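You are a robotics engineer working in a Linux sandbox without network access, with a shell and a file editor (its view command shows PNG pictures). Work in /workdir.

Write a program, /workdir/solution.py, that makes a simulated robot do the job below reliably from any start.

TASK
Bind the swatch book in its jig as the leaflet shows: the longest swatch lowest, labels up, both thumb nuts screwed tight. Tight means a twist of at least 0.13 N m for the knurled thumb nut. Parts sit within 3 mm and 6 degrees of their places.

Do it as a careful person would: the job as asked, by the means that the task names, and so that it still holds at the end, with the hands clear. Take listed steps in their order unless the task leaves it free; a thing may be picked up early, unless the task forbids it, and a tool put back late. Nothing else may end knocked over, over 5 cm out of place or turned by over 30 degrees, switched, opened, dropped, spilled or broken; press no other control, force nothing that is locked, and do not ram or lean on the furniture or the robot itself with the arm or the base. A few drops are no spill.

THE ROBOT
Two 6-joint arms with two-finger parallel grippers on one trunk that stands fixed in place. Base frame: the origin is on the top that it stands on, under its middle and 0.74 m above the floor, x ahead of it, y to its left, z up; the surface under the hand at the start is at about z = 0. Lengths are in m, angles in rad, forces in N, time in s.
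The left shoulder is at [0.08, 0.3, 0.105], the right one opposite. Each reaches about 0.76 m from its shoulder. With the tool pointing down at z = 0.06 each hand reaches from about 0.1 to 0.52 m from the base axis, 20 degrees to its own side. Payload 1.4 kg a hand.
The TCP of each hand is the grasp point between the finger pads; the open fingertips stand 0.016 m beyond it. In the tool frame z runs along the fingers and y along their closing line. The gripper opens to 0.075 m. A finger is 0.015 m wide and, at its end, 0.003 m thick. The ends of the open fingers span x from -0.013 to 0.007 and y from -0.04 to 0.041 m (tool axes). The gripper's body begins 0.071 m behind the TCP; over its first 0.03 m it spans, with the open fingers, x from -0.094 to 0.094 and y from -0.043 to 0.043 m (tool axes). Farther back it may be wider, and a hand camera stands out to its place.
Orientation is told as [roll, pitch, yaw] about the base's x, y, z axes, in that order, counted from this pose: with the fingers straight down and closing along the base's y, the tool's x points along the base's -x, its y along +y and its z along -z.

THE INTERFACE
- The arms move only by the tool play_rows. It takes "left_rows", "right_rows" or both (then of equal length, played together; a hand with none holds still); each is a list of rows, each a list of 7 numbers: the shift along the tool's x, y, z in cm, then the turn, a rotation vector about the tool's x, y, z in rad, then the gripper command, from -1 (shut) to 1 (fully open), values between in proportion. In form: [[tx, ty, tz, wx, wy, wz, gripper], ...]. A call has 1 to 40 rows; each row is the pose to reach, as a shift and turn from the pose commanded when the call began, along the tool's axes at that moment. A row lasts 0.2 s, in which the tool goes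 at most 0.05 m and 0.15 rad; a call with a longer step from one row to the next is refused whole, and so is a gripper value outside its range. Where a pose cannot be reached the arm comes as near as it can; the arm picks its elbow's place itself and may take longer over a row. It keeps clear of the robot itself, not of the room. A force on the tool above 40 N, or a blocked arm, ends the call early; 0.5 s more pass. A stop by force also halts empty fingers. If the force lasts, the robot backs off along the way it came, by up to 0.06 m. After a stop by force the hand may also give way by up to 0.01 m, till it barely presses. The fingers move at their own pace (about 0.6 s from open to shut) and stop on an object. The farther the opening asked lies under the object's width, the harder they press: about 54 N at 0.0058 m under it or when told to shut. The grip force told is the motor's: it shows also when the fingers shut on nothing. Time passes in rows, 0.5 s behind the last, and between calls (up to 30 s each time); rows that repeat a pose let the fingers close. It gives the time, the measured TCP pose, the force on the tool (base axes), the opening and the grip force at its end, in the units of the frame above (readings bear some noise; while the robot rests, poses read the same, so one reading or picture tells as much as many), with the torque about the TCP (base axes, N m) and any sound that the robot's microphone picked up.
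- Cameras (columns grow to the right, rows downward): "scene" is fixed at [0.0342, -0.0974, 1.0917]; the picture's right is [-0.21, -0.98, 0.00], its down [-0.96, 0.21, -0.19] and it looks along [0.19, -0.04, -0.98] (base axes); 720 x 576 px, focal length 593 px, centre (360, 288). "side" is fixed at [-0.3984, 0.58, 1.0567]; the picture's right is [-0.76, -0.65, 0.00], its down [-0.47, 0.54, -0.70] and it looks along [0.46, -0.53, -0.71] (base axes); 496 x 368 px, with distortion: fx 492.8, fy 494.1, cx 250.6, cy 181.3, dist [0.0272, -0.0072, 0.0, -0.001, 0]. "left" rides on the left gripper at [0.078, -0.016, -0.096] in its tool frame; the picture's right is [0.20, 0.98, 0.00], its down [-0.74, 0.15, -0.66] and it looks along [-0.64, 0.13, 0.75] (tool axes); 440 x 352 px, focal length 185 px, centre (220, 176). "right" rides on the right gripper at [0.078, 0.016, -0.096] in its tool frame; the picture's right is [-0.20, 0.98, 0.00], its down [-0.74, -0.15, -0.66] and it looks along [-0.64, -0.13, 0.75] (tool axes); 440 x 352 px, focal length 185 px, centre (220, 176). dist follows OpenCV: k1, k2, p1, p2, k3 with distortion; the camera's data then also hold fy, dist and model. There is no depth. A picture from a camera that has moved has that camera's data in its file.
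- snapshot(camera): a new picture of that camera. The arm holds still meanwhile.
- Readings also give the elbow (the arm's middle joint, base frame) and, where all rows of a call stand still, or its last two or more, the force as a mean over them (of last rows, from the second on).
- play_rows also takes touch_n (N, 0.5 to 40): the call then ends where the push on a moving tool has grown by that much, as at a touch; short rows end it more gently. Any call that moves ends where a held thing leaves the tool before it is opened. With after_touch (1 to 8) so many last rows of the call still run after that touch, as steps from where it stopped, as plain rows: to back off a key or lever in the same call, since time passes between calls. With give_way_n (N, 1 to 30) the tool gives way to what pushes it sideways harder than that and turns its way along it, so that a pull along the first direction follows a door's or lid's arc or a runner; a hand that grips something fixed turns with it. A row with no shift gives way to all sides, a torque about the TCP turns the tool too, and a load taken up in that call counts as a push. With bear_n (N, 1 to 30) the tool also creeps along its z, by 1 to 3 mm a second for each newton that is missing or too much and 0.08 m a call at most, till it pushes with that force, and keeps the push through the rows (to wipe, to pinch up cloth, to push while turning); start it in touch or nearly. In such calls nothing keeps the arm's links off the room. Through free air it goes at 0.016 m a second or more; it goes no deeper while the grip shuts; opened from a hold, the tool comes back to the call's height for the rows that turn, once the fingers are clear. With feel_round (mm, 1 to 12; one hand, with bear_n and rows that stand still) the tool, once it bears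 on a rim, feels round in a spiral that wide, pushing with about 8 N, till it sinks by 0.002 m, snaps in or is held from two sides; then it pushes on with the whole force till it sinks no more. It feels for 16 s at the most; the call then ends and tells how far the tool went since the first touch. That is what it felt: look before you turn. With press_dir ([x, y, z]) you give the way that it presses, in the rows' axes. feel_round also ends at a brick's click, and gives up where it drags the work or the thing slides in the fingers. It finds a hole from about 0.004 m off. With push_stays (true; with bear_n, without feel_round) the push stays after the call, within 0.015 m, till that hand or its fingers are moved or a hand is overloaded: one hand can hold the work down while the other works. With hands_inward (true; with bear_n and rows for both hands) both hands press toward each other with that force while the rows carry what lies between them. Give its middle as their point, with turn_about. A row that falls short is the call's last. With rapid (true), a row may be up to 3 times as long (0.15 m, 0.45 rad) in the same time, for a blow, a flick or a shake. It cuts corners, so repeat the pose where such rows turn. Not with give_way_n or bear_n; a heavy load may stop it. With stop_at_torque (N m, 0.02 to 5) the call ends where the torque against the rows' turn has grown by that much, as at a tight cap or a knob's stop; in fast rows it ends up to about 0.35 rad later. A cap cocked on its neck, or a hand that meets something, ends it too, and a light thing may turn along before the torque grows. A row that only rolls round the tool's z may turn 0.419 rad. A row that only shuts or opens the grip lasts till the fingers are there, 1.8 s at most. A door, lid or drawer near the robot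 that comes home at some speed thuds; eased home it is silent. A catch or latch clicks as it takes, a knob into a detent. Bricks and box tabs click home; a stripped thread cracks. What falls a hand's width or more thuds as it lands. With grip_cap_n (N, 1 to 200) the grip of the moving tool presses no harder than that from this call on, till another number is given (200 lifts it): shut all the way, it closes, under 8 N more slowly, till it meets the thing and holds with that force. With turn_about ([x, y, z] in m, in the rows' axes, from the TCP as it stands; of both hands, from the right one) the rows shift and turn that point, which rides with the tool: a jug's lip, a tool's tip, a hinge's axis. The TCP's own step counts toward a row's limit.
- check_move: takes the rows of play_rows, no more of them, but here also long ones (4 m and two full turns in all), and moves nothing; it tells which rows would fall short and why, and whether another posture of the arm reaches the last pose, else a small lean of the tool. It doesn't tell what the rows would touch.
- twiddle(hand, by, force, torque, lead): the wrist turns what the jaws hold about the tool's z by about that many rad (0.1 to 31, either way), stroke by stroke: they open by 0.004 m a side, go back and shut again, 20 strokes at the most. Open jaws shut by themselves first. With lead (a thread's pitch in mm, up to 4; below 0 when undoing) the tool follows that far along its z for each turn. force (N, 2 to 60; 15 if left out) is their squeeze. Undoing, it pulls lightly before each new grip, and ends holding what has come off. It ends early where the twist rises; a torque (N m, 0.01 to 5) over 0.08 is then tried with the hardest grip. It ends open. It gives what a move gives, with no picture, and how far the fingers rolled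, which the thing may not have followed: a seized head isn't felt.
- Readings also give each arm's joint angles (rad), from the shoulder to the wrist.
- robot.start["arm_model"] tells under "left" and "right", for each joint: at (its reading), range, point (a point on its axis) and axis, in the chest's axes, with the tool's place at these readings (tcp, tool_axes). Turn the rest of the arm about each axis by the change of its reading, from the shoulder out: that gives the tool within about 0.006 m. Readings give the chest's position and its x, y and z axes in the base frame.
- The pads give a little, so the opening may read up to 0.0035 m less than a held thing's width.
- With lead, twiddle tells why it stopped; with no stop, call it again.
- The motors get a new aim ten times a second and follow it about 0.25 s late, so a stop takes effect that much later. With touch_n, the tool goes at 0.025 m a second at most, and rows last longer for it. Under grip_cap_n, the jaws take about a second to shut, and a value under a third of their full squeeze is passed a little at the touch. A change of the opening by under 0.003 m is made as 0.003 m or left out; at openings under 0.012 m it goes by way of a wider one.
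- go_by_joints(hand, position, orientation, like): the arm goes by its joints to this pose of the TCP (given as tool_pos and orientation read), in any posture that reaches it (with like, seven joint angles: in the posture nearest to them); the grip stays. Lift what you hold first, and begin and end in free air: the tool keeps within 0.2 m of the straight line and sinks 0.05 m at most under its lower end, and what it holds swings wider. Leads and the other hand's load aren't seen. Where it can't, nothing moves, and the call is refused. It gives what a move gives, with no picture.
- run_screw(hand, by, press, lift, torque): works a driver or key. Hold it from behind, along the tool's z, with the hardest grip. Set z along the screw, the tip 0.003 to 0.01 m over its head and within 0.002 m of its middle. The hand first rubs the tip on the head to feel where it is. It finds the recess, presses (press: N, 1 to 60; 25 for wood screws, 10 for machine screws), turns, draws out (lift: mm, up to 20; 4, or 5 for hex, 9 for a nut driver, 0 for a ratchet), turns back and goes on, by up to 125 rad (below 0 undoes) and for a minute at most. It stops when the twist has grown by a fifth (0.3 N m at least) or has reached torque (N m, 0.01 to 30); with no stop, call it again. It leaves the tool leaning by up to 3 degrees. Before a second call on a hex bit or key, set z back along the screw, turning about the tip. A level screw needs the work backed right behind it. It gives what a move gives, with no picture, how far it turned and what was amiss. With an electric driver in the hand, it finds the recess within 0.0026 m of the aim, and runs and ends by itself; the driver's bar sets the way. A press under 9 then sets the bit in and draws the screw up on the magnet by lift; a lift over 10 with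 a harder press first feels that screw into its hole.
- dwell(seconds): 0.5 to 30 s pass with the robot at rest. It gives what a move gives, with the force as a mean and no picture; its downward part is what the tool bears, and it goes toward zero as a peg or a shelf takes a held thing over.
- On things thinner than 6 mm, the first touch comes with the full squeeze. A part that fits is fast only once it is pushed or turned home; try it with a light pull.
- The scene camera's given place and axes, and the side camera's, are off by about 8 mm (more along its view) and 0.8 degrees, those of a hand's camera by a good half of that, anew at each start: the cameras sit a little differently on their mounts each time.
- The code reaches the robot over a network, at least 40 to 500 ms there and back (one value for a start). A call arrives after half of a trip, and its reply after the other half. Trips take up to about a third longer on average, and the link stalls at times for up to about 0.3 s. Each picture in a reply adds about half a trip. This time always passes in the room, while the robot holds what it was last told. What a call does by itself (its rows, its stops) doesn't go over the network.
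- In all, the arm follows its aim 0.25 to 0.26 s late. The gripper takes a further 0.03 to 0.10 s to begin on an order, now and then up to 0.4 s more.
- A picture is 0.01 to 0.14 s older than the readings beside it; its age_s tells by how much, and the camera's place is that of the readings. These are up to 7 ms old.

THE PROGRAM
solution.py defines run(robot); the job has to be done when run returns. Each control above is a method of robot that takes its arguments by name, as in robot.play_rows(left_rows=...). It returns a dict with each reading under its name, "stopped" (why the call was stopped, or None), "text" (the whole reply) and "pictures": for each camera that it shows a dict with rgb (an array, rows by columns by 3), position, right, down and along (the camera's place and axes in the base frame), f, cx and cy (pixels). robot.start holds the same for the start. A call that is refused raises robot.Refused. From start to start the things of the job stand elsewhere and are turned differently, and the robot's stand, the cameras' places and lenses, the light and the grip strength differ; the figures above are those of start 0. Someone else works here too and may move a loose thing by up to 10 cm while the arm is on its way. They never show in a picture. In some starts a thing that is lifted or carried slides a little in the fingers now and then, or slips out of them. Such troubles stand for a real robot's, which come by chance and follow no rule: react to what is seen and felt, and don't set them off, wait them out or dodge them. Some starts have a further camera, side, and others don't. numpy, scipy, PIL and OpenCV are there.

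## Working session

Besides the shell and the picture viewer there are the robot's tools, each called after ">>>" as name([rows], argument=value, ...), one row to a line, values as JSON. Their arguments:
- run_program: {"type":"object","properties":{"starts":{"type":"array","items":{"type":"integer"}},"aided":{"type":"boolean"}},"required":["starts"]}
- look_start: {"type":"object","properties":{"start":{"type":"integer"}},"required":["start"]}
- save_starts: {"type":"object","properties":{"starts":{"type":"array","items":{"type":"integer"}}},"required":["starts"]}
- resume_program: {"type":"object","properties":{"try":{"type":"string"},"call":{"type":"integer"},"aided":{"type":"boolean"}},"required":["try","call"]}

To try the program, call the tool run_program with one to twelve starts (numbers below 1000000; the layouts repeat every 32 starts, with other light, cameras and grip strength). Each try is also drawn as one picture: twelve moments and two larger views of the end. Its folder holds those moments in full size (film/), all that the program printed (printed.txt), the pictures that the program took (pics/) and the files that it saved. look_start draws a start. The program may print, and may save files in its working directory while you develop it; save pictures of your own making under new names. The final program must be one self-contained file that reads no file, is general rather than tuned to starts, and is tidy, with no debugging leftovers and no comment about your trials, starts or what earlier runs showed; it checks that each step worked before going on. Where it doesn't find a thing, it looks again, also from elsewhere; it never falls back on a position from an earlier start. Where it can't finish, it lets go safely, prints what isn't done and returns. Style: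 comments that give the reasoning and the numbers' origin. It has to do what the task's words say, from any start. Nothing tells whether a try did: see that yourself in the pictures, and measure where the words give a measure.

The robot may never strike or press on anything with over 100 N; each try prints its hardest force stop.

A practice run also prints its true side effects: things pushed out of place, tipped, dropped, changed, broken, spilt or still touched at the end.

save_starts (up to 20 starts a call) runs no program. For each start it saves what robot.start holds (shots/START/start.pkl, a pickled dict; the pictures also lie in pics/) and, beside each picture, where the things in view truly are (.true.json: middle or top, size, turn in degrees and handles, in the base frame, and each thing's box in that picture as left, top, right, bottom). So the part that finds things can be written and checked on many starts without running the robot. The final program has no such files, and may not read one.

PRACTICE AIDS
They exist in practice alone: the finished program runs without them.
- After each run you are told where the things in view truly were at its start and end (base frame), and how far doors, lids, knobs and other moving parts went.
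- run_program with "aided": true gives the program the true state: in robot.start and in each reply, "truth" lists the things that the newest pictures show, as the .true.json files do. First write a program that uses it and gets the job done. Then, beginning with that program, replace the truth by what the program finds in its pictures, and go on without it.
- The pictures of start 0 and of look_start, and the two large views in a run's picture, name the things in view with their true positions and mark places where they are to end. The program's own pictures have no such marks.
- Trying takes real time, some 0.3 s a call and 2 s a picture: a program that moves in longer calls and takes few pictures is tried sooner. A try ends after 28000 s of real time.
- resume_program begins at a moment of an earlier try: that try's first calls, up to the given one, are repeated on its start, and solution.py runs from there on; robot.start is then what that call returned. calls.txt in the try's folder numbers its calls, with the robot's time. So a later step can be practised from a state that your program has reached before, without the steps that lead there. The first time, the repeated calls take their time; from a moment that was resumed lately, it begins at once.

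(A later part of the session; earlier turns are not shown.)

```bash
cd /workdir; cat src/room.py src/eyes.py
```

```text
# ---------------------------------------------------------------------------------------------- the room
FINGER = np.array([[6.6, 0, 15.8], [6.6, 3, 14.4], [0, 1.5, 14.7], [-6.1, 0, 13.6], [-6.1, 3, 13.6], [-13, 2, 6],
                   [7, 5, 4], [-4, 5, 4], [-22, 3, -4], [7, 7.5, -12], [-45, 3, -30], [7, 21, -46], [8, 25, -54]])
BODY = np.vstack([at_height(grid(np.linspace(-94, 94, 9), (-43, -21, 0, 21, 43)), -71),
                  at_height(grid((-94, 0, 94), (-43, 43)), -101), at_height(grid((60, 100), (-38, 38)), -120)])
# The robot refuses poses in which the gripper nears its own body. These balls (x, y, z, radius; left hand, camera
# first) give the same limit as its check_move does, to about 6 mm.
BALLS = np.array([[79, -19, -84, 21], [82, -16, -115, 24], [-11, 45, -63, 31], [-3, -48, -57, 26], [-89, -45, -81, 18],
                  [-101, 56, -128, 24], [-7, 38, -6, 22], [4, -37, 29, 17], [-44, 0, -166, 40]], float)


def gripper_points(opening):
    return np.vstack(Fingers(opening).both(FINGER) + [BODY])


def segment_distance(points, a, b):
    along = np.clip((points - a) @ (b - a) / ((b - a) @ (b - a)), 0, 1)
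    return np.linalg.norm(points - a - along[:, None] * (b - a), axis=1)


def robot_hulls(arms):
    """The robot as convex bodies: the pole's foot, and each arm's foot plate, links and gripper."""
    ball = 34 * np.vstack([np.eye(3), -np.eye(3), np.mgrid[-1:2:2, -1:2:2, -1:2:2].reshape(3, -1).T / 3 ** 0.5])
    hulls = [np.vstack([at_height(circle_rim(0, 0, 55, 12), 0), ball + [0, 0, 120]])]
    for arm in arms:
        places = chain(arm.side, arm.q)[1]
        joints = [places[0] * [1, 1, 0], *places[1:5]]
        hulls += [at_height(grid((-42, 42), (-104, 104)), 0) + joints[0], apply(arm.tool(), gripper_points(arm.opening))]
        hulls += [np.vstack([a + ball, b + ball]) for a, b in zip(joints, joints[1:])]
    return hulls


class Room:
    """Keeps an arm and its load off the leaflet, the wall that it leans on, the camera's pole and the robot."""

    def __init__(self, belief):
        self.belief = belief

    def gap(self, arm, q, shape):
        """The least distance to those things at the readings q, and the height of the shape's lowest point."""
        _, places, read = chain(arm.side, q)
        T = arm.tool(q)
        points = apply(T, shape)
        links = np.vstack([np.linspace(places[2], places[3], 4), places[4], places[4] + 60 * T[:3, 2]])
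        both, radius = np.vstack([points, links]), np.r_[np.zeros(len(points)), np.full(len(links), 40.0)]
        sheet = self.belief[JIG.name] @ self.belief[LEAFLET.name]
        up, across, over = apply(inv(sheet), both).T
        # The gripper's body is bulkier than its corners tell: it needs 14 mm more where it can meet the sheet.
        over -= np.clip(0.14 * up, 0, 14)
        wall = 175 - apply(inv(flat(*sheet[:3, 3], yaw_of(sheet))), both)[:, 0]
        foot = places[0] * [1, 1, 0]
        gaps = [np.minimum(np.maximum(over, np.abs(across) - LEAFLET.half), wall) - radius,
                np.hypot(*both[:, :2].T) - radius - 45, segment_distance(points, places[1], places[2]) - 30]
        gaps += [segment_distance(points * [1, side, 1], foot, places[0]) - 45 for side in (1, -1)]
        # The aims that the robot checks lead the readings by some 8 mm.
        balls, sizes = apply(read, BALLS[:, :3] * [1, arm.side, 1]), BALLS[:, 3] + 8
        gaps += [distance - sizes for distance in (
            segment_distance(balls, foot, foot + [0, 0, 64]) - 41, segment_distance(balls, places[1], places[2]) - 21,
            np.linalg.norm(balls - places[1], axis=1) - 38, segment_distance(balls * [1, -1, 1], foot, places[0]) - 80,
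            np.hypot(*balls[:, :2].T) - 55)]
        return min(map(np.min, gaps)), points[:, 2].min()

    def allows(self, arm, q, shape, spare=0.06):
        return margin(q) > spare and self.gap(arm, q, shape)[0] > 8

    def lifted(self, arm, q, shape, floor):
        """q raised till the shape is above the floor: straight up while the wrist allows it, then by the shoulder."""
        for _ in range(30):
            short = floor - self.gap(arm, q, shape)[1]
            if short < 0.5:
                break
            higher = inverse(arm.side, raised(forward(arm.side, q), min(short, 12)))
            q = higher if margin(higher) > min(margin(q), 0.08) - 1e-3 else arm.sunk(q, -min(short + 1, 12))
        return q

    def route(self, arm, a, b, shape, floor):
        """Readings to pass on the way from a to b."""
        least, floor = np.min([(14, floor), self.gap(arm, a, shape), self.gap(arm, b, shape)], axis=0) - [2, 3]

        def free(*stops):
            for p, q in zip(stops, stops[1:]):
                for r in np.linspace(p, q, 3 + int(np.abs((q - p) * [3, 3, 3, 2, 2, 1]).max() / 0.12)):
                    gap, height = self.gap(arm, r, shape)
                    if gap < least or height < floor:
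                        return False
            return True

        if free(a, b):
            return [b]
        rng = np.random.default_rng(0)
        for tries in range(400):
            wide = min(tries / 60, 1)
            vias = [a + (b - a) * np.clip(share + wide * rng.normal(0, 0.5, 6), 0, 1) for share in ([0.5], [0.2, 0.8])[tries % 2]]
            vias = [q - SHOULDER * rng.uniform(0.05, 0.2 + 0.3 * wide) + wide * rng.normal(0, 0.15, 6) for q in vias]
            if min(map(margin, vias)) > 0.05 and free(a, *vias, b):
                return vias + [b]
        raise Trouble('no free way for the arm')


class Table:
    """What the scene picture shows of the table top, on a grid of 4 mm."""

    XS, YS = np.arange(0, 720, 4.0), np.arange(-720, 720, 4.0)

    def __init__(self, view, camera):
        uv = view.pixel(apply(inv(camera), at_height(grid(self.XS, self.YS), 0)))
        tints = lookup(view.tints, uv).reshape(len(self.XS), len(self.YS), 3)
        window = np.ones((3, 3), np.uint8)
        even = (cv2.dilate(tints, window) - cv2.erode(tints, window)).max(2) < 0.14
        grey = (np.abs(tints - [-0.05, 0, 0]) < [0.4, 0.07, 0.09]).all(2)
        bare = np.pad(even & grey & view.shows(uv).reshape(even.shape), 1)
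        distance = 4 * cv2.distanceTransform(bare.astype(np.uint8), cv2.DIST_L2, 5)[1:-1, 1:-1]
        # Only the largest patch is the table: a small one may be the top of something grey.
        _, patches = cv2.connectedComponents((distance > 6).astype(np.uint8))
        self.distance = distance * (patches == np.bincount(patches[patches > 0], minlength=2).argmax())
        self.coloured = (np.abs(tints - [-0.1, 0, 0]) > [0.6, 0.1, 0.14]).any(2).astype(np.float32)

    def at(self, image, points):
        return lookup(image, (points[..., 1::-1] - [self.YS[0], self.XS[0]]) / 4)


# ---------------------------------------------------------------------------------------------- what is where
def find_near(view, part, T, S, slack, least=0.45):
    """Fits a part that is believed at T (camera frame, covariance S) but may be off by slack along its own axes."""
    own = np.kron(np.eye(2), T[:3, :3])
    wide = 1.5 * S + own @ np.diag(slack ** 2) @ own.T
    rng = np.random.default_rng(0)
    draws = rng.multivariate_normal(np.zeros(6), wide, 1500) * np.linspace(0, 1.4, 1500)[:, None] ** 0.5
    poses = np.tile(T, (len(draws), 1, 1))
    poses[:, :3, :3] = Rotation.from_rotvec(draws[:, 3:]).as_matrix() @ T[:3, :3]
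    poses[:, :3, 3] += draws[:, :3]
    spread = np.minimum(np.sqrt(np.diag(own.T @ wide @ own)), sigmas(5, 4, 0.07, 0.07))
    scores, poses = climb(view, part, poses[np.argsort(-score(view, part, poses, 5.0))[:6]], spread)
    fits = [Fit(view, part, start, T, wide) for start in (T, poses[0])]
    fit = max(fits, key=lambda fit: fit.agree)
    if fit.agree:
        fit.score = score(view, part, fit.T[None], 2.5)[0]
        note('  find', part.name, 'score', scores[0], fit.score, 'agree', fits[0].agree, fits[1].agree, 'off', own.T @ difference(fit.T, T) * [1, 1, 1, 100, 100, 100])  # dev
    # Shadows and like colours can take an edge away; the part is still there if its colours and marks fit well.
    return fit if fit.agree > 0.3 and fit.score > (least if fit.agree > 0.5 else 0.6) else None


def count_near(T, places):
    """How many of the places lie within 25 mm of T."""
    return sum(np.linalg.norm(T[:2, 3] - at) < 25 for at in places)


class World:
    """Where the parts are: lying about, in a hand or in the book."""

    def __init__(self, belief):
        self.belief = belief
        self.lying, self.bound, self.misses, self.rest = [], [], [], None
        # Parts that may lie on others, the uppermost last. The white swatch has no slot on the rests.
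        self.strays = [SWATCHES[-1]]

    def level(self, count=None):
        """Height of the book's top, or of its first parts, over the board's underside."""
        return sum(part.thick for part in self.bound[:count] if part not in NUTS)

    def post(self, nut):
        """The post that the nut is on, or the next free one."""
        nuts = [part for part in self.bound if part in NUTS]
        return HOLES[nuts.index(nut) if nut in nuts else len(nuts)]

    def hide_nuts(self, view, book):
        for nut in NUTS:
            if nut in self.bound:
                view.hide(book @ flat(*self.post(nut), self.level()), nut.corners(POST_TOP - self.level() + nut.thick), 1)

    def miss(self, part):
        self.misses.append((part, self.belief[part.name][:2, 3]))
        self.lose(part)

    def lose(self, part):
        if part in self.lying:
            self.lying.remove(part)
        self.strays = [other for other in self.strays if other is not part] + [part]

    def where(self, name):
        """The book's and the leaflet's poses are kept in the jig's frame, so that they follow when that is corrected."""
        return self.belief[JIG.name] @ self.belief[name] if name in ('book', LEAFLET.name) else self.belief[name]

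    def in_scene(self, name):
        return inv(self.belief['scene']) @ self.where(name)

    def refine(self, view, part):
        T, S = self.belief.spread(lambda: self.in_scene(part.name), ['scene', part.name])
        fit = Fit(view, part, T, T, S, (2, 1.5, 1.5))
        if fit.agree > 0.4:
            self.belief.learn(lambda: self.in_scene(part.name), ['scene', part.name], fit)

    def find_jig(self, view):
        # The task puts the scene camera's errors at 8 mm, more along its view, and 0.8 degrees.
        self.belief.restart('scene', view.T, sigmas(10, 14, 0.016, 0.016))
        found = search(view, view.T, JIG, 0)
        if not found or found[0][0] < 0.55:
            return False
        T = found[0][1]
        T = flat(*T[:2, 3], 0, (yaw_of(T) + pi / 2) % pi - pi / 2)
        self.belief.restart(JIG.name, T, sigmas(40, 0.2, 0.001, 0.3))
        self.refine(view, JIG)
        self.belief.restart('book', BOOK_IN_JIG, np.zeros(6))
        # The leaflet stands behind the jig, and its pose is kept in the jig's frame.
        jig = self.in_scene(JIG.name)
        starts = np.array([jig @ flat(x, y, 0, yaw) @ LEAFLET.SLANT
                           for x, y in grid(range(140, 260, 10), range(-120, 121, 10)) for yaw in np.arange(-3, 4) * 0.03])
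        sheet = starts[score(view, LEAFLET, starts, 8.0).argmax()]
        axes = np.kron(np.eye(2), jig[:3, :3])
        fit = Fit(view, LEAFLET, sheet, sheet, axes @ np.diag(sigmas(10, 0.1, 0.001, 0.05) ** 2) @ axes.T, (6, 5, 4, 3))
        self.belief.restart(LEAFLET.name, inv(jig) @ (fit.T if fit.agree else sheet), np.zeros(6))
        note('jig', found[0][0], self.belief[JIG.name][:3, 3], yaw_of(T), 'leaflet', self.belief[LEAFLET.name][:3, 3])  # dev
        return True

    def find_in_scene(self, view, part, on_others, least_shown, least_score=0.58):
        """Searches the whole table. What is known is left out, unless the part may have fallen on it."""
        shown, camera = view.hidden.copy(), self.belief['scene']
        # Bright metal looks like many things, so the strip is first sought on the rest that it shares with the header.
        beside_header = part is STRIP and not on_others
        if beside_header and self.rest is None:
            return
        view.hide(self.in_scene(LEAFLET.name), LEAFLET.corners())
        self.hide_nuts(view, self.in_scene('book'))
        if part in NUTS and self.bound:
            # From so far, the tip of a post looks like a nut.
            for x, y in HOLES:
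                view.hide(self.in_scene('book') @ flat(x, y, POST_TOP), [[0, 0, 0], [0, 0, self.level() - POST_TOP]], 2)
        for other in self.lying:
            if not on_others or np.linalg.norm(np.subtract(other.colours[0], part.colours[0])) < 0.35:
                view.hide(self.in_scene(other.name), other.corners(POST_TOP if other is BOARD else None), 1)
        if self.bound and not on_others:
            view.hide(self.in_scene('book'), BOARD.corners(POST_TOP), 1)
        # Each guess has a height, and how unsure that and the tilt are.
        if part in self.strays:
            guesses = [(0 if part in NUTS else 8, 8, 0.12)]
        else:
            guesses = [(0 if part in NUTS or part is BOARD else REST_TOP, 0.3, 0.003)]
        if self.bound and on_others:
            guesses.append((JIG_TOP + (self.level() + POST_TOP) / 2, 20, 0.2))
        found = []
        for guess, around in zip(guesses, (self.rest if beside_header else None, self.where('book')[:3, 3])):
            for fits, T in search(view, camera, part, guess[0], around, 110):
                on_book = len(guesses) > 1 and BOARD.covers(self.where('book'), apply(T, at_height(part.face, 0)), 0).mean() > 0.3
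                if on_book == (guess is not guesses[0]):
                    # A place where the hand has already looked in vain counts for less.
                    fits -= 0.2 * (1 - 0.5 ** count_near(T, [at for missed, at in self.misses if missed is part]))
                    found.append((fits, T, guess))
        fits, T, (z, height, tilt) = max(found, key=lambda entry: entry[0], default=(0, np.eye(4), guesses[0]))
        view.hidden = shown
        in_sight = view.shows(view.pixel(apply(inv(camera) @ T, at_height(part.rim, 0)))).mean()
        note('scene', part.name, fits, T[:3, 3], yaw_of(T), 'in sight', in_sight)  # dev
        if fits > least_score and in_sight >= least_shown:
            if part.name not in self.belief.mean:
                # Should the part get lost, what merely looks like it now must not be taken for it then.
                places = []
                for other, U, _ in found:
                    if other > 0.55 and not count_near(U, places) and not part.covers(T, apply(U, at_height(part.face, 0)), 0).any():
                        places.append(U[:2, 3])
                self.misses += [(part, at) for at in places]
                self.rest = T[:2, 3] if part is HEADER else self.rest
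            yaw = yaw_of(T)
            if not part.two_ended:
                # The header and the strip keep the way round that they had on their rest.
                was = yaw_of(self.belief.mean.get(part.name, self.belief[JIG.name]))
                yaw = was + (yaw - was + pi / 2) % pi - pi / 2
            self.belief.restart(part.name, flat(*T[:2, 3], z, yaw), sigmas(40, height, tilt * part.spin, 0.3 * part.spin))
            self.refine(view, part)
            self.lying.append(part)

    def overlap(self, a, b, room):
        A, B = self.belief[a.name], self.belief[b.name]
        return b.covers(B, apply(A, at_height(a.rim, 0)), room).any() or a.covers(A, apply(B, at_height(b.rim, 0)), room).any()

    def lies_on(self, part):
        """A stray part that has to go before this one can be lifted or, for the jig, before it can be used."""
        later = self.strays[self.strays.index(part) + 1:] if part in self.strays else self.strays
        return next((other for other in later[::-1] if other in self.lying and self.overlap(other, part, 3)), None)

    def in_the_way(self, part, points):
        """A lying part that these points of the gripper would meet."""
        for other in self.lying:
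            if other is not part:
                T = self.belief[other.name]
                heights = apply(inv(T), points)[:, 2]
                if (other.covers(T, points, 2) & (heights < other.thick - 2)).any():
                    return other
                if other is BOARD and (POSTS.covers(T, points, 12) & (heights < POST_TOP + 6)).any():
                    return other
        return None

    def from_hand(self, arm, name):
        return (lambda: inv(arm.camera()) @ self.where(name)), arm.names + [name] + [JIG.name] * (name == 'book')

    def hide_strays(self, arm, view, part):
        for other in self.strays:
            if other is not part and other in self.lying:
                view.hide(inv(arm.camera()) @ self.belief[other.name], other.corners())

    def see_lying(self, arm, part):
        view = arm.view()
        predict, names = self.from_hand(arm, part.name)
        slack = sigmas(7, 1, 0.001, 0.001) if part in NUTS else sigmas(7, 2, 0.02, 0.08)
        fit = find_near(view, part, *self.belief.spread(predict, names), slack)
        if not fit:
            self.miss(part)
            raise Trouble(f'the {part.name} is not where it was')
        if not self.belief.learn(predict, names, fit):
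            note('  moved', self.belief.surprise)  # dev
            self.belief.restart(part.name, arm.camera() @ fit.T, sigmas(20, 8, 0.1 * part.spin, 0.3 * part.spin))
            self.belief.learn(predict, names, fit)

    def see_held(self, arm, view):
        """Measures how the part sits in the fingers, where it may have slid or swung."""
        def predict():
            return inv(self.belief[arm.mount]) @ self.belief['held']

        part, names = arm.held, [arm.mount, 'held']
        self.belief.loosen('held', [0.12, 0.03, 0.08, 0.0005, 0.003, 0.0005])
        slack = np.array([3, 0.3, 2, 0.006, 0.06, 0.006])
        fit = find_near(view, part, *self.belief.spread(predict, names), slack)
        fit = fit or find_near(view, part, *self.belief.spread(predict, names), 4 * slack)
        if fit and fit.agree > 0.5 and not self.belief.learn(predict, names, fit, 16):
            note('  slid', self.belief.surprise)  # dev
            self.belief.loosen('held', slack)
            self.belief.learn(predict, names, fit, np.inf)
        note('  held', self.belief['held'][:3, 3], rotvec(self.belief['held'][:3, :3] @ DOWN) * 100, self.belief.surprise)  # dev
        for hull in part.hulls():
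            view.hide(predict(), hull, 3)
        return fit is not None

    def see_book(self, arm, view):
        """Places the hand against the jig, and the posts in the jig."""
        predict, names = self.from_hand(arm, 'book')
        self.hide_nuts(view, predict())
        shown = view.hidden.copy()
        self.hide_strays(arm, view, JIG)
        if self.bound:
            for hull in BOARD.hulls():
                view.hide(predict(), hull, 2)
            for count, part in enumerate(self.bound[1:len(STACK) + 1], 1):
                view.hide(predict() @ flat(0, 0, self.level(count)), part.corners(), 3)
        jig = self.from_hand(arm, JIG.name)
        # A held part leaves too little of the jig in sight for a search, but its long sides still place the hand.
        fit = find_near(view, JIG, *self.belief.spread(*jig), sigmas(1, 1, 0.005, 0.005), 0 if arm.held else 0.45)
        seen = bool(fit) and fit.agree > 0.5 and self.belief.learn(*jig, fit)
        note('  jig', seen, self.belief.surprise)  # dev
        view.hidden = shown
        if self.bound and not arm.held:
            T, S = self.belief.spread(predict, names)
            shape = Posts(self.level())
            fit = Fit(view, shape, T, T, S + np.diag(sigmas(0.5, 0.3, 0.002, 0.01) ** 2), (3, 2, 1.5))
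            if fit.agree > 0.5:
                self.belief.learn(predict, names, fit)
            if fit.agree: note('  posts', fit.agree, self.belief.surprise, difference(self.belief['book'], BOOK_IN_JIG) * [1, 1, 1, 100, 100, 100])  # dev
        return seen

    def see_in_place(self, arm, view, part):
        """Whether the part lies on top of the book, or the board in the jig."""
        T, S = self.belief.spread(*self.from_hand(arm, 'book'))
        T = T @ flat(0, 0, self.level())
        fit = find_near(view, part, T, S, sigmas(1.5, 2, 0.03, 0.03))
        off = difference(inv(T) @ fit.T, np.eye(4)) if fit else np.full(6, 99.0)
        note('  in place', part.name, 'off', off * [1, 1, 1, 100, 100, 100])  # dev
        # A board that has missed its seat lies 6 mm higher, or tilts by 0.032 rad with one end on a fence. A card can
        # only be on both posts or far off, but a dark one's far end is hard to tell from the dark one under it.
        if part is BOARD:
            return (np.abs(off) < [3.5, 3.5, 2.5, 0.035, 0.023, 0.035]).all()
        return (np.abs(off) < sigmas(5, 9, 0.1, 0.08)).all() and off[2] < (POST_TOP - self.level()) / 2
```

```bash
cd /workdir; sed -n 1,330p src/job.py
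```

```text
# ---------------------------------------------------------------------------------------------- the job
CARRY_GRIP = 25
# The fingers slip on the knurl at 0.006 to 0.009 N m for each newton of grip, so the grip limits the twist: the light
# one can't force a thread that has started badly, and the firm one gives at least twice what the task asks.
LIGHT_GRIP, FIRM_GRIP, TIGHT = 12, 50, 0.13
# The thread's pitch, and how far the post's tip enters a nut before the thread takes.
PITCH, LEAD_IN = 1.0, 2.0
PARKED = 2.35
# Holes and jig leave about 1 mm of play all round, so tries on a lattice of 1.5 mm miss no place. The nearest come
# first; lengthwise the camera errs most, and mostly so that the part lands short.
PECKS = sorted(((1.5 * i + 0.75 * (j % 2), 1.3 * j) for i in range(-3, 4) for j in range(-2, 3)),
               key=lambda peck: hypot(peck[0] - 0.5, 1.3 * peck[1] + 0.1))[:14]


def grasps(part):
    """Poses of the tool in the part's frame, each with a cost: upright and between the holes is best."""
    for turn in np.arange(12) * pi / 6 if part in NUTS else (0, pi):
        for pitch in np.radians((0, -10, 10, -20, 20, -30, 30, -42)):
            R = rot_z(turn) @ rot_y(pitch) @ DOWN
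            pad, lowest = R @ [0, 0, 12], (FINGER @ R.T)[:, 2].min()
            for rank, x in enumerate(part.grips):
                yield pose(R, (x - pad[0], -pad[1], -part.reach_below - lowest)), 4 * pitch ** 2 + 0.25 * rank


UPRIGHT = next(grasps(NUTS[0]))[0]


def turn_of(tool):
    return yaw_of(tool @ pose(DOWN))


def strain(q):
    """A cost that grows as a joint nears the end of its range, and as the elbow straightens or folds: stretched out
    the arm moves in jerks, and folded its gripper comes near its own foot."""
    return 4 * max(0.25 - margin(q), 0) + 6 * max(-0.72 - q[2], 0) + 4 * max(q[2] - 0.75, 0)


def opening_for(part):
    return min(2 * part.half + 15, 75)


def holds(arm, part):
    # The pads give by up to 3.5 mm.
    return -4 < arm.opening - 2 * part.half < 2


class Job:
    def __init__(self, robot):
        self.robot, self.belief = robot, Belief()
        self.arms = [Arm(robot, self.belief, name) for name in ('left', 'right')]
        self.room, self.world, self.table = Room(self.belief), World(self.belief), None
        self.greys, self.failed, self.sweeps, self.tight = [], [], {}, []
        self.rehearsed, self.origin, self.fallen = (None, None), None, None
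        self.turned, self.free_twists = 0.0, []

    # ------------------------------------------------------------------------------------------ getting about
    def shape(self, arm, part=None, in_hand=None):
        """Points on the gripper and on what it holds, in the tool's frame."""
        if part is None and arm.held:
            part, in_hand = arm.held, self.belief['held']
        if part is None:
            return gripper_points(arm.opening)
        return np.vstack([gripper_points(opening_for(part)), apply(in_hand, at_height(part.rim[::4], 0))])

    def reach(self, arm, T):
        q = arm.solve(T)
        if margin(q) < 0.02:
            raise Trouble(f'the {arm.name} arm cannot take up the pose')
        return q

    def travel(self, arm, q):
        """Takes the arm over everything to a place above q; the other arm goes out of the way first."""
        for other in self.arms:
            if other is not arm:
                self.park(other)
        if arm.parked:
            arm.parked = False
            arm.anchor()
            arm.go(arm.tucked(arm.q[0]), 1.5)
            arm.go(self.tucked_near(arm, q), 1.5)
        shape = self.shape(arm)
        # The posts are the tallest thing within reach, till a nut sits on one.
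        floor = JIG_TOP + POST_TOP + 6 + NUTS[0].thick * (STRIP in self.world.bound) + min(2.5 * arm.doubt(q), 30)
        start, end = (self.room.lifted(arm, at, shape, floor) for at in (arm.q, q))
        if np.abs(start - arm.q).max() > 0.01:
            arm.go(self.room.lifted(arm, arm.q, shape, self.room.gap(arm, arm.q, shape)[1] + 12), 0.5, True)
            arm.go(start)
        for stop in self.room.route(arm, start, end, shape, floor):
            arm.go(stop, 1.0 if arm.held else 1.4)

    @staticmethod
    def tucked_near(arm, q):
        # Further inwards than 0.6 rad the tucked wrist would come near the camera's pole.
        return arm.tucked(arm.side * max(arm.side * q[0], -0.6))

    def park(self, arm, bearing=PARKED):
        """Swings the arm aside, out of the scene camera's view and the other arm's way."""
        if arm.parked == bearing:
            return
        if arm.parked or JIG.name not in self.belief.mean:
            arm.anchor()
            arm.go(arm.tucked(arm.q[0]), 1.5)
        else:
            self.travel(arm, self.tucked_near(arm, arm.q))
        arm.parked = True
        arm.go(arm.tucked(arm.side * bearing), 1.5)
        if bearing == PARKED:
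            arm.go(arm.polar(arm.side * bearing, 380, 160, -0.2), 1.5)
        arm.parked = bearing

    def survey(self, needed):
        """Finds the parts whose places are unknown. The arms hide some of the table, so they shift for more looks."""
        world = self.world
        for bearing, least_shown in ((PARKED, 0.75), (1.5, 0.6), (0.3, 0.0)):
            for arm in self.arms:
                self.park(arm, bearing)
            view = View(self.robot.snapshot(camera='scene')['pictures']['scene'], self.greys)
            if JIG.name not in self.belief.mean and not world.find_jig(view):
                continue
            for hull in robot_hulls(self.arms):
                view.hide(inv(self.belief['scene']), hull)
            for part in SEARCH_ORDER:
                if part not in world.lying + world.bound:
                    world.find_in_scene(view, part, part.name in self.belief.mean, least_shown)
            if needed not in world.lying and bearing != PARKED:
                # In the last look even a poor likeness is worth a visit by the hand.
                world.lose(needed)
                world.find_in_scene(view, needed, True, least_shown, 0.58 if least_shown else 0.42)
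            if bearing == PARKED or self.table is None:
                self.table = Table(view, self.belief['scene'])
            if needed in world.lying:
                return
        raise Trouble(f'the {needed.name} is nowhere to be seen')

    # ------------------------------------------------------------------------------------------ planning
    def book(self):
        return self.world.where('book')

    def sweep(self, arm, nut):
        """The first and the last turn of the widest clockwise stroke that the hand can make about the nut's post."""
        if (arm, nut) not in self.sweeps:
            turns = np.arange(64) * -pi / 32
            qs = [arm.solve(self.book() @ flat(*self.world.post(nut), POST_TOP - 3, turn) @ UPRIGHT, 1) for turn in turns]
            free = [self.room.allows(arm, q, gripper_points(40), 0.07) for q in qs]
            runs = [(next(n for n in range(64) if not free[(k + n) % 64]), turns[k]) for k in range(64)]
            count, first = max(runs)
            self.sweeps[arm, nut] = first, first - max(count - 1, 0) * pi / 32
        return self.sweeps[arm, nut]

    def span(self, arm, nut):
        first, last = self.sweep(arm, nut)
        return first - last

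    def binding(self, arm, part, G):
        """The cost of binding the part from the grasp G, and its pose over the book; None if it can't be done."""
        if part in NUTS:
            if G[2, 2] > -cos(0.08) or self.span(arm, part) < 0.7:
                return None
            place = flat(*self.world.post(part), POST_TOP, self.sweep(arm, part)[0] - turn_of(G))
            return 0.4 * (4.2 - self.span(arm, part)), place
        # The domed pin begins to guide the board a little above the fences.
        place = flat(0, 0, FENCE + 1.2 if part is BOARD else POST_TOP)
        qs = [arm.solve(self.book() @ T @ G, 1) for T in (place, flat(0, 0, self.world.level()))]
        if all(self.room.allows(arm, q, self.shape(arm, part, inv(G))) for q in qs):
            return max(map(strain, qs)), place
        return None

    def pickings(self, part):
        """The ways to pick the part up, best first: cost, arm, grasp, whether it can go straight on, an obstacle."""
        options, lies, fingers = [], self.belief[part.name], gripper_points(opening_for(part))
        for arm in self.arms:
            for G, cost in grasps(part):
                q = arm.solve(lies @ G, 1)
                spare = 0.06 + 0.4 * min(arm.unsure(), 0.15)
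                if not self.room.allows(arm, q, fingers, spare) or not self.room.allows(arm, arm.sunk(q, -35), fingers, 0.02):
                    continue
                points = apply(lies @ G, fingers)
                obstacle = self.world.in_the_way(part, points)
                binding = self.binding(arm, part, G)
                cost += strain(q) + (cost + binding[0] if binding else 3) + 20 * bool(obstacle) + 0.1 * bool(arm.parked)
                # Beside a part on the table the fingertips may land on the jig or a rest.
                low = points[points[:, 2] < REST_TOP - 3]
                cost += 3 * self.table.at(self.table.coloured, low).mean() if len(low) else 0
                for other, r, before in self.failed:
                    cost += 1.5 * (other is arm) * np.exp(-(np.abs(q - r).max() / 0.3) ** 2)
                    cost += 1.5 * np.exp(-(min(np.linalg.norm(points[0] - tip) for tip in before) / 10) ** 2)
                options.append((cost, arm, G, bool(binding), obstacle))
        return sorted(options, key=lambda option: option[0])

    def free_spot(self, arm, part, G):
        """A bare place on the table to lay the part down, from which one of the arms can then bind it."""
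        ends = [(2 * cost + binding[0], other, H) for other in self.arms for H, cost in grasps(part)
                if (binding := self.binding(other, part, H))]
        ends = sorted(ends, key=lambda end: end[0])[:24]
        outline = at_height(np.vstack([part.rim[::2, :2], part.face]), 0)
        middles, options = grid(np.arange(120, 520, 20), np.arange(-560, 561, 20)), []
        known = [(other, self.belief[other.name]) for other in self.world.lying + [JIG] if other is not part]
        for yaw in np.arange(24) * pi / 12:
            points = (outline @ rot_z(yaw).T)[None] + at_height(middles, 0)[:, None]
            room = self.table.at(self.table.distance, points).min(1)
            for other, T in known:
                room[other.covers(T, points.reshape(-1, 3), 14).reshape(len(middles), -1).any(1)] = 0
            for middle, free in zip(middles[room > 12], room[room > 12]):
                T = flat(*middle, 0, yaw)
                q = arm.solve(T @ G, 0)
                if margin(q) > 0.08:
                    cost = strain(q) + 8 / free + np.linalg.norm(middle - self.book()[:2, 3]) / 600
                    onward = [(end + strain(r), other, r) for end, other, H in ends if margin(r := other.solve(T @ H, 0)) > 0.08]
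                    options += [(cost + end, T, q, other, r) for end, other, r in onward]
        for _, T, q, other, r in sorted(options, key=lambda option: option[0])[:3000]:
            if self.room.allows(arm, q, self.shape(arm, part, inv(G))) and self.room.allows(other, r, gripper_points(75), 0.13):
                return T
        return None

    # ------------------------------------------------------------------------------------------ fine moves
    def approach(self, arm, goal, frame, guides, gaps, look, tolerance):
        """Brings a frame that rides with the tool to gaps[-1] above its goal, so that the shoulder alone lands it there.

        The big joints stick and then jump by millimetres. So the wrist takes out the last error, and the landing
        is left to one joint while friction holds the other five."""
        def miss(q):
            lean = np.where(SHOULDER, 1, arm.lean)
            for _ in range(3):
                off = apply(inv(goal()) @ arm.tool(q, lean) @ frame(), guides) - guides
                q = arm.sunk(q, off[:, 2].mean())
            return off[:, :2].ravel()

        def step_to(gap):
            arm.go(arm.sunk(self.reach(arm, goal() @ inv(frame())), -gap), 0.6)

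        for gap in gaps:
            step_to(gap)
            look()
        for _ in range(3):
            moved_by = np.abs(miss(arm.q)).max()
            for _ in range(10):
                error, height = miss(arm.q), self.height(arm, goal(), frame())
                note('  trim', error, 'h', height)  # dev
                if height < gaps[-1] - 4.5:
                    self.sink(arm, goal(), frame(), -gaps[-1])
                    continue
                if np.abs(error).max() < tolerance:
                    break
                slope = np.array([miss(arm.q + 0.01 * way) - error for way in np.eye(6)[3:]]).T / 0.01
                step = np.linalg.solve(slope.T @ slope + 20 * np.eye(3), -slope.T @ error)
                if np.abs(step[:2]).max() > 0.025 or height > 2 * gaps[-1]:
                    step_to(gaps[-1])
                    continue
                wanted = np.abs(step) * np.abs(slope).max(0) > 0.45 * tolerance
                step += arm.backlash()[3:] * (np.sign(step) - arm.lean[3:])
                arm.nudge(np.r_[0, 0, 0, wanted * np.clip(step, -0.016, 0.016)])
            if moved_by < max(tolerance, 1.2):
                break
            look()
        if np.abs(miss(arm.q)).max() > 4:
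            raise Trouble(f'the {arm.name} arm does not come to rest where it should')

    @staticmethod
    def height(arm, goal, frame):
        return (inv(goal) @ arm.tool() @ frame)[2, 3]

    def sink(self, arm, goal, frame, depth):
        """Lowers the frame by the shoulder to depth under its goal; tells how far it fell short. The arm gives
        about 0.6 N a millimetre, so meeting something on the way is gentle."""
        drop = self.height(arm, goal, frame) + depth
        arm.go(arm.sunk(arm.q, drop), 0.3, drop > 0)
        return self.height(arm, goal, frame) + depth

    def straight(self, arm, T, pace):
        """Moves the tool along a straight line."""
        now = arm.tool()
        arm.go(self.reach(arm, T), pace, True, self.reach(arm, moved(now, difference(T, now) / 2)))

    # ------------------------------------------------------------------------------------------ handling
    def pick(self, arm, part, G):
        pad = flat(*(G @ [0, 0, 12, 1])[:2], 0)
        frame = inv(G) @ pad

        def goal():
            return self.belief[part.name] @ pad

        def look():
            self.world.see_lying(arm, part)

        # Till this way of picking has worked, it counts as one that failed.
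        T = self.belief[part.name] @ G
        self.failed.append((arm, self.reach(arm, T), apply(T, [tip[0] for tip in Fingers(opening_for(part)).both(FINGER)])))
        self.travel(arm, self.failed[-1][1])
        arm.open(opening_for(part))
        look()
        guides = np.zeros((1, 3)) if part in NUTS else at_height(HOLES, 0)
        self.approach(arm, goal, lambda: frame, guides, (part.thick + 28, part.thick + 8), look, 1.2)
        short = self.sink(arm, goal(), frame, 0)
        if short > 1:
            short = self.sink(arm, goal(), frame, short) - short
        note('  down, short', short)  # dev
        # A finger that has landed on a rest's low plate slides off it as the fingers close.
        if short > (4 if part in NUTS else 7):
            raise Trouble(f'the fingers meet something beside the {part.name}')
        arm.shut(CARRY_GRIP)
        note('  shut', arm.opening, arm.reply[arm.name + '_grasp_force'])  # dev
        if not holds(arm, part):
            arm.open(opening_for(part))
            raise Trouble(f'the fingers missed the {part.name}')
        # The fingers centre the part and turn it square to them, but they leave its tilt as it is.
        held = inv(arm.tool()) @ self.belief[part.name]
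        turn = rotvec(held[:3, :3] @ G[:3, :3])
        held = pose(rot(turn - held[:3, 2] * (held[:3, 2] @ turn)) @ G[:3, :3].T, held[:3, 3] * [1, 0, 1])
        self.belief.restart('held', held, np.array([0.8, 0.4, 0.8, 0.008, 0.02, 0.01 * part.spin]))
        arm.held, self.origin = part, self.belief[part.name]
        self.world.lying.remove(part)
        self.look_at_held(arm)

    def look_at_held(self, arm):
        view = arm.view()
        if not self.world.see_held(arm, view):
            raise Trouble(f'the {arm.held.name} is not to be seen in the fingers')
        return view

    def let_go(self, arm):
        """Eases the arm first, so that it does not spring when the part is free."""
        part, arm.held = arm.held, None
        self.fallen = part
        self.world.lose(part)
        arm.go(arm.q, 1.0, True)
        arm.open(opening_for(part))

    def lay_down(self, arm, spot):
```

```bash
cd /workdir; sed -n 331,640p src/job.py; cat src/dev.py; cat build.py
```

```text
        part = arm.held
        self.travel(arm, self.reach(arm, spot @ inv(self.belief['held'])))
        self.world.see_held(arm, arm.view())
        held = self.belief['held']
        q = self.reach(arm, spot @ inv(held))
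        gap = 6 + min(2.5 * arm.doubt(q), 15)
        arm.go(arm.sunk(q, -gap), 0.6)
        for depth in np.arange(4 - gap, gap + 8, 4):
            if self.sink(arm, spot, held, depth) > 3.5:
                break
        T = arm.tool() @ held
        note('  laid', T[:3, 3], 'depth', depth)  # dev
        self.let_go(arm)
        self.belief.restart(part.name, pose(spot[:3, :3], (*T[:2, 3], spot[2, 3])), sigmas(5, 0.5, 0.005 * part.spin, 0.05 * part.spin))
        self.world.lying.append(part)
        self.fallen = None
        if spot[2, 3] == 0:
            self.world.strays.remove(part)

    # ------------------------------------------------------------------------------------------ onto the posts
    def look_at_book(self, arm, T):
        """A held part hides the posts. So the empty hand measures them from the pose in which it will bring the part."""
        arm.go(arm.sunk(self.reach(arm, self.book() @ T), -8), 0.6)
        self.rehearsed = arm, T
        return arm.view()

    def look_from_above(self, arm, T):
        self.travel(arm, self.reach(arm, self.book() @ T))
        arm.open(75)
        return arm.view()

    def rehearse(self, arm, T):
        if self.rehearsed[0] is not arm or np.abs(difference(T, self.rehearsed[1]) / sigmas(8, 8, 0.05, 0.1)).max() > 1:
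            self.world.see_book(arm, self.look_from_above(arm, T))
            self.world.see_book(arm, self.look_at_book(arm, T))

    def over_book(self, arm, place, gap):
        def look():
            self.world.see_book(arm, self.look_at_held(arm))

        self.approach(arm, lambda: self.book() @ place, lambda: self.belief['held'], arm.held.guides, (gap,), look, 0.35)

    def in_book(self, arm):
        """The held part's pose in the book's frame."""
        return inv(self.book()) @ arm.tool() @ self.belief['held']

    def enter(self, arm, place):
        """Gets the held part over the posts' tips, or the board into the jig. Where it lands on top, it tries beside."""
        def inside():
            x, y, z = apply(self.in_book(arm), arm.held.guides).mean(0) - apply(place, arm.held.guides).mean(0)
            note('  enter', *peck, 'depth', -z, 'at', difference(self.in_book(arm), place) * [1, 1, 1, 100, 100, 100], 'F', arm.reply[arm.name + '_ft_force'])  # dev
            # A card pressed on the tips reads up to 3 mm deep, and the board with one end on a fence up to 4 mm.
            return -z > 4.7 and hypot(x, y) < 6

        gap = 8 if arm.held is BOARD else 6.5
        self.travel(arm, self.reach(arm, self.book() @ place @ inv(self.belief['held'])))
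        for peck in PECKS:
            # As the hand bears down, its wrist gives way by half a millimetre.
            self.over_book(arm, flat(peck[0] + 0.5, peck[1], 0) @ place, gap)
            for push in (7, 10.5):
                self.sink(arm, self.book() @ place, self.belief['held'], push)
                if arm.held is BOARD:
                    arm.wiggle()
                if inside():
                    break
            self.look_at_held(arm)
            if inside():
                return
            note('MISS', arm.held.name, *peck, level=0)  # dev
            self.sink(arm, self.book() @ place, self.belief['held'], -gap)
        raise Trouble(f'the {arm.held.name} does not go in')

    def put_in(self, arm, place):
        part = arm.held
        self.enter(arm, place)
        # The fingertips reach below the part, so it drops the last 2 or 3 mm.
        held = self.belief['held']
        end = self.world.level() + max(-apply(inv(held), FINGER)[:, 2].min(), 0) + 1
        self.straight(arm, self.book() @ flat(0, 0, end) @ inv(held), 0.4)
        note('PUT', part.name, difference(self.in_book(arm), flat(0, 0, end)) * [1, 1, 1, 100, 100, 100], level=0)  # dev
        self.let_go(arm)
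        self.straight(arm, raised(arm.tool(), 12), 0.5)
        if not self.accept(arm, self.look_at_book(arm, place @ inv(held)), part):
            raise Trouble(f'the {part.name} is not to be seen in its place')

    def accept(self, arm, view, part):
        """Counts the part as bound if the hand sees it in its place."""
        if not self.world.see_in_place(arm, view, part):
            return False
        self.world.bound.append(part)
        self.fallen = None
        # Each part that goes on may shift the board within the jig's play.
        self.belief.restart('book', BOOK_IN_JIG, sigmas(0.6, 0.1, 0.0005, 0.004))
        self.world.see_book(arm, view)
        return True

    # ------------------------------------------------------------------------------------------ the nuts
    def swing(self, arm, nut, T, back=False, pitch=0.0):
        """Readings that take the tool from T round the nut's post to the end of its stroke, or back to its start."""
        first, last = self.sweep(arm, nut)
        axis, middle = self.book() @ flat(*self.world.post(nut), 0), (first + last) / 2
        angle = (first if back else last) - middle - wrap(turn_of(inv(axis) @ T) - middle)
        return np.array([self.reach(arm, axis @ flat(0, 0, pitch * turn / (2 * pi), turn) @ inv(axis) @ T)
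                         for turn in np.linspace(0, angle, int(abs(angle) / 0.1) + 4)])

    def stroke(self, arm, nut):
        """Turns the gripped nut through one stroke, bearing on it by 4 mm; tells the mean twist at three halts.

        The tool lies 44 mm beside the wrist's axis, so all six joints take part."""
        path, twists = self.swing(arm, nut, raised(arm.tool(), -4), pitch=PITCH), []
        for rows in np.array_split(np.arange(len(path) - 1), 3):
            arm.follow(path[rows[0]:rows[-1] + 2])
            twists.append(arm.reply[arm.name + '_wrist_torque'][2])
        self.turned += max(self.span(arm, nut), 0.5)
        note('  stroke', twists, arm.opening, arm.reply[arm.name + '_grasp_force'], (inv(self.book() @ flat(*self.world.post(nut), 0)) @ arm.tool() @ inv(UPRIGHT))[:3, 3])  # dev
        return np.mean(twists)

    def start_nut(self, arm, place):
        """Sets the nut on its post. Its bore is too shallow to feel, but after one stroke it has sunk by 2.7 mm."""
        nut = arm.held
        self.travel(arm, self.reach(arm, self.book() @ place @ inv(self.belief['held'])))
        for x, y in PECKS:
            self.over_book(arm, flat(x, y, 0) @ place, 6.5)
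            self.sink(arm, self.book() @ place, self.belief['held'], 5)
            note('  set', difference(self.in_book(arm), place) * [1, 1, 1, 100, 100, 100])  # dev
            arm.shut(LIGHT_GRIP)
            self.turned = 0.0
            self.free_twists = [self.stroke(arm, nut)]
            self.world.see_book(arm, self.look_at_held(arm))
            off = self.in_book(arm)[:3, 3] - place[:3, 3]
            note('PUT' if off[2] < -1.3 else 'MISS', nut.name, x, y, off, level=0)  # dev
            if off[2] < -1.3 and hypot(*off[:2]) < 3:
                self.let_go(arm)
                self.world.bound.append(nut)
                self.fallen = None
                return
            # Turned back first, it comes off even if the thread has taken after all.
            arm.follow(self.swing(arm, nut, arm.tool(), True, PITCH))
            arm.shut(CARRY_GRIP)
            self.sink(arm, self.book() @ place, self.belief['held'], -6.5)
        raise Trouble(f'the {nut.name} does not go on its post')

    def round_nut(self, arm, nut, end):
        """The tool's pose round the nut at the start (0) or the end (1) of a stroke. The pads are taller than the
        nut's whole travel, so one height serves all the way down."""
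        return self.book() @ flat(*self.world.post(nut), self.world.level() + 0.5, self.sweep(arm, nut)[end]) @ UPRIGHT

    def grip_on_post(self, nut, force):
        """Takes a new grip at the start of a stroke; gives the arm, or None if the fingers find no nut there."""
        arm = max(self.arms, key=lambda arm: self.span(arm, nut) - 1.5 * bool(arm.parked))
        if np.abs(difference(arm.tool(), self.round_nut(arm, nut, 1)) / sigmas(8, 10, 0.2, 0.4)).max() > 1:
            self.world.see_book(arm, self.look_from_above(arm, inv(self.book()) @ self.round_nut(arm, nut, 1)))
            arm.open(opening_for(nut) + 3)
            self.straight(arm, self.round_nut(arm, nut, 1), 0.5)
        arm.follow(self.swing(arm, nut, self.round_nut(arm, nut, 1), back=True))
        self.world.see_book(arm, arm.view())
        for _ in range(3):
            if np.abs(difference(arm.tool(), self.round_nut(arm, nut, 0))[:3]).max() > 1.5:
                arm.go(self.reach(arm, self.round_nut(arm, nut, 0)), 0.6)
        arm.shut(force)
        return arm if holds(arm, nut) else None

    def tighten(self, nut):
        """Runs the nut down with a light grip, then turns on with a firm one till the twist is there twice in a row."""
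        down = 2 * pi * (POST_TOP - LEAD_IN - self.world.level()) / PITCH
        arm, twists = None, [0, 0]
        while self.turned < 3 * down:
            firm = self.turned > 0.85 * down
            arm = self.grip_on_post(nut, FIRM_GRIP if firm else LIGHT_GRIP)
            if arm is None:
                break
            twist = self.stroke(arm, nut)
            # What the wrist reads while the nut runs free is its own friction.
            if firm:
                twists.append(twist - np.median(self.free_twists))
            else:
                self.free_twists.append(twist)
            note('TURN', nut.name, 'turned', self.turned, 'firm', firm, 'twist', twist - np.median(self.free_twists), level=0)  # dev
            arm.go(arm.q, 1.0, True)
            arm.open(opening_for(nut) + 3)
            # The reading scatters by 0.04 N m.
            if min(twists[-2:]) > TIGHT + 0.04:
                self.tight.append(nut)
                return
        self.world.bound.remove(nut)
        self.fallen = nut if arm is None else None
        raise Trouble(f'the {nut.name} is not on its thread')

    # ------------------------------------------------------------------------------------------ the steps
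    def advance(self, wanted):
        """One pick and place towards binding a part: it goes into the book or nearer, or something goes aside."""
        world, self.sweeps = self.world, {}
        if wanted in world.bound:
            return self.tighten(wanted)
        if wanted not in world.lying:
            if wanted is self.fallen and self.came_home(wanted):
                return None
            self.survey(wanted)
        part = world.lies_on(wanted) or world.lies_on(JIG) or wanted
        options = self.pickings(part)
        if options and options[0][4]:
            part = options[0][4]
            options = self.pickings(part)
        if not options:
            world.miss(part)
            raise Trouble(f'the {part.name} is out of reach')
        _, arm, G, direct, _ = options[0]
        if part is not wanted or not direct:
            return self.put_aside(part, options)
        note('PICK', part.name, arm.name, 'cost', options[0][0], 'G', G[0, 3], np.degrees(asin(-G[0, 2])), 'flip', G[0, 0] > 0, level=0)  # dev
        place = self.binding(arm, part, G)[1]
        if part in NUTS:
            # Looks from both ends of the stroke teach the wrist's errors, which would make the hand wobble.
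            self.rehearse(arm, flat(*place[:3, 3], self.sweep(arm, part)[1]) @ UPRIGHT)
            self.sweeps = {}
            place = flat(*place[:3, 3], self.sweep(arm, part)[0] - turn_of(G))
        self.rehearse(arm, place @ G)
        self.pick(arm, part, G)
        return (self.start_nut if part in NUTS else self.put_in)(arm, place)

    def came_home(self, part):
        """What has left the hand over the book may have come to its place all the same. For a nut the fingers feel."""
        arm, T = self.rehearsed
        if part not in NUTS:
            return arm is not None and self.accept(arm, self.look_from_above(arm, T), part)
        if self.grip_on_post(part, LIGHT_GRIP):
            self.world.bound.append(part)
            self.turned = 0.0
        self.empty_hands()
        return part in self.world.bound

    def put_aside(self, part, options):
        self.survey(part)
        for _, arm, G, _, _ in options[:8]:
            if (spot := self.free_spot(arm, part, G)) is not None:
                note('PICK', part.name, arm.name, 'cost', options[0][0], 'G', G[0, 3], np.degrees(asin(-G[0, 2])), 'flip', G[0, 0] > 0, 'spot', np.r_[spot[:2, 3], yaw_of(spot)], level=0)  # dev
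                self.pick(arm, part, G)
                self.lay_down(arm, spot)
                self.failed.clear()
                return
        raise Trouble(f'there is no room to lay down the {part.name}')

    def empty_hands(self):
        """After a trouble, a part that is still held and not yet on the posts goes back to where it came from."""
        for arm in self.arms:
            with suppress(Trouble):
                if arm.held:
                    arm.shut(CARRY_GRIP)
                    x, y, z = self.in_book(arm)[:3, 3] - [*(self.world.post(arm.held) if arm.held in NUTS else (0, 0)), 0]
                    if holds(arm, arm.held) and (hypot(x, y) > 5 or z > (FENCE if arm.held is BOARD else POST_TOP)):
                        self.lay_down(arm, self.origin)
            with suppress(Trouble):
                if arm.held:
                    self.let_go(arm)
                elif arm.grip < -0.9:
                    arm.open(arm.opening + 15)

    def prepare(self):
        for arm in self.arms:
            self.park(arm)
            arm.find_fingers()

    def done(self, part):
        return part in (self.tight if part in NUTS else self.world.bound)

    def work(self):
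        """Does the steps in the leaflet's order; returns the last trouble if one can't be done."""
        for part in [BOARD] + STACK + NUTS:
            if not self.done(part): checkpoint(self, part)  # dev
            troubles = []
            for _ in range(20):
                if self.done(part) or len(troubles) == 12:
                    break
                try:
                    self.advance(part)
                except Trouble as trouble:
                    note('TROUBLE', trouble, level=0)  # dev
                    troubles.append(trouble)
                    self.empty_hands()
                    checkpoint(self, f't{len(CALLS)}')  # dev
            if not self.done(part):
                return troubles[-1] if troubles else f'the {part.name} cannot be brought to the book'
            self.failed.clear()
        return None


def run(robot):
    job = Job(robot)
    with suppress(Trouble):
        job.prepare()
    trouble = job.work()
    for arm in job.arms:
        with suppress(Trouble):
            job.park(arm)
    if trouble:
        left = ', '.join(part.name for part in [BOARD] + STACK + NUTS if not job.done(part))
        print(f'Not finished, because {trouble}. Still to be bound or tightened: {left}.')
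    else:
        print('The book is bound, and both thumb nuts are tight.')


# dev hooks
import pickle, time, traceback, zlib
NOTES, VIEWS, CALLS, STATES = [], [], [], {}
def fmt(x):
    if isinstance(x, (np.ndarray, list, tuple)): return '[' + ' '.join(fmt(v) for v in np.ravel(x)) + ']'
    if isinstance(x, (float, np.floating)): return f'{x:.2f}' if abs(x) < 2 else f'{x:.1f}'
    return str(x)
def note(*a, level=1):
    NOTES.append((level, len(CALLS), ' '.join(map(fmt, a))))
def keep_view(view):
    VIEWS.append((len(CALLS), view.trace))
ALL = [BOARD] + STACK + NUTS
def pack(x, job):
    if isinstance(x, Part): return ('#part', ALL.index(x))
    if isinstance(x, Table): return ('#table', x.__dict__)
    if isinstance(x, Arm): return ('#arm', job.arms.index(x))
    if isinstance(x, (list, tuple)): return type(x)(pack(v, job) for v in x)
    if isinstance(x, dict): return {k: pack(v, job) for k, v in x.items() if k not in ('robot', 'belief', 'room', 'world', 'arms', 'pictures', 'truth', 'sweeps')}
    return x
def unpack(x, job):
    if isinstance(x, tuple) and len(x) == 2 and isinstance(x[0], str) and x[0] == '#table':
        t = Table.__new__(Table); t.__dict__.update(x[1]); return t
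    if isinstance(x, tuple) and len(x) == 2 and isinstance(x[0], str) and x[0][0] == '#': return (ALL if x[0] == '#part' else job.arms)[x[1]]
    if isinstance(x, (list, tuple)): return type(x)(unpack(v, job) for v in x)
    if isinstance(x, dict): return {k: unpack(v, job) for k, v in x.items()}
    return x
BASE = [0]
def checkpoint(job, part):
    STATES[ALL.index(part) if isinstance(part, Part) else part] = (BASE[0] + len(CALLS), zlib.compress(pickle.dumps([pack(o.__dict__, job) for o in (job, job.belief, job.world, *job.arms)])))
def restore(robot, blob):
    state = pickle.loads(zlib.decompress(blob)); robot.start = state[3]['reply']; job = Job(robot)
    for o, d in zip((job, job.belief, job.world, *job.arms), state): o.__dict__.update(unpack(d, job))
    return job
class Recorder:
    def __init__(s, robot): s.r = robot; s.start = robot.start; s.Refused = robot.Refused
    def __getattr__(s, name):
        def call(**kw):
            try: reply = getattr(s.r, name)(**kw)
            except s.r.Refused as e:
                CALLS.append((name, kw, {'refused': str(e)})); raise
            CALLS.append((name, kw, {k: ({c: {a: b for a, b in p.items() if a != 'rgb'} for c, p in v.items()} if k == 'pictures' else v) for k, v in reply.items()}))
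            return reply
        return call
real_run = run
def run(robot):
    try: real_run(Recorder(robot))
    except Exception:
        note('CRASH', traceback.format_exc()[-700:], level=0)
    finally:
        start = {k: v for k, v in robot.start.items() if k != 'pictures'}
        pickle.dump(dict(start=start, calls=CALLS, states=STATES, notes=NOTES, views=[(n, [(t[0].__class__.__name__,) + t[1:] for t in tr]) for n, tr in VIEWS]), open('log.pkl', 'wb'))
        open('notes.txt', 'w').write('\n'.join(f'{l} {n} {t}' for l, n, t in NOTES) + '\n')
        print('calls', len(CALLS), 'troubles', sum(t.startswith('TROUBLE') for _, _, t in NOTES), [t[-150:] for _, _, t in NOTES if t.startswith('CRASH')])
import sys
MODS=('base','view','parts','belief','arm','room','eyes','job')
def source(dev=True):
    s=''.join(open(f'/workdir/src/{n}.py').read() for n in MODS+(('dev',) if dev else ()))
    return s if dev else ''.join(l for l in s.splitlines(True) if not l.rstrip().endswith('# dev'))
if __name__=='__main__':
    s=source('final' not in sys.argv)
    if 'resume' in sys.argv:
        import pickle,zlib,base64
        k=sys.argv.index('resume'); key=sys.argv[k+2]
        call,blob=pickle.load(open(f'runs/{sys.argv[k+1]}/log.pkl','rb'))['states'][int(key) if key.isdigit() else key]
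        s+=f"import zlib, base64\nBLOB = base64.b64decode({base64.b64encode(blob)!r})\nBASE[0] = {call}\ndef real_run(robot):\n    job = restore(robot, BLOB); print(job.work()); [job.park(a) for a in job.arms]\n"
        print('resume at call',call)
    for extra in sys.argv[1:]:
        if extra.endswith('.py'): s+=open(extra).read()
    compile(s,'solution.py','exec'); open('/workdir/solution.py','w').write(s); print(len(s.splitlines()),'lines')
```

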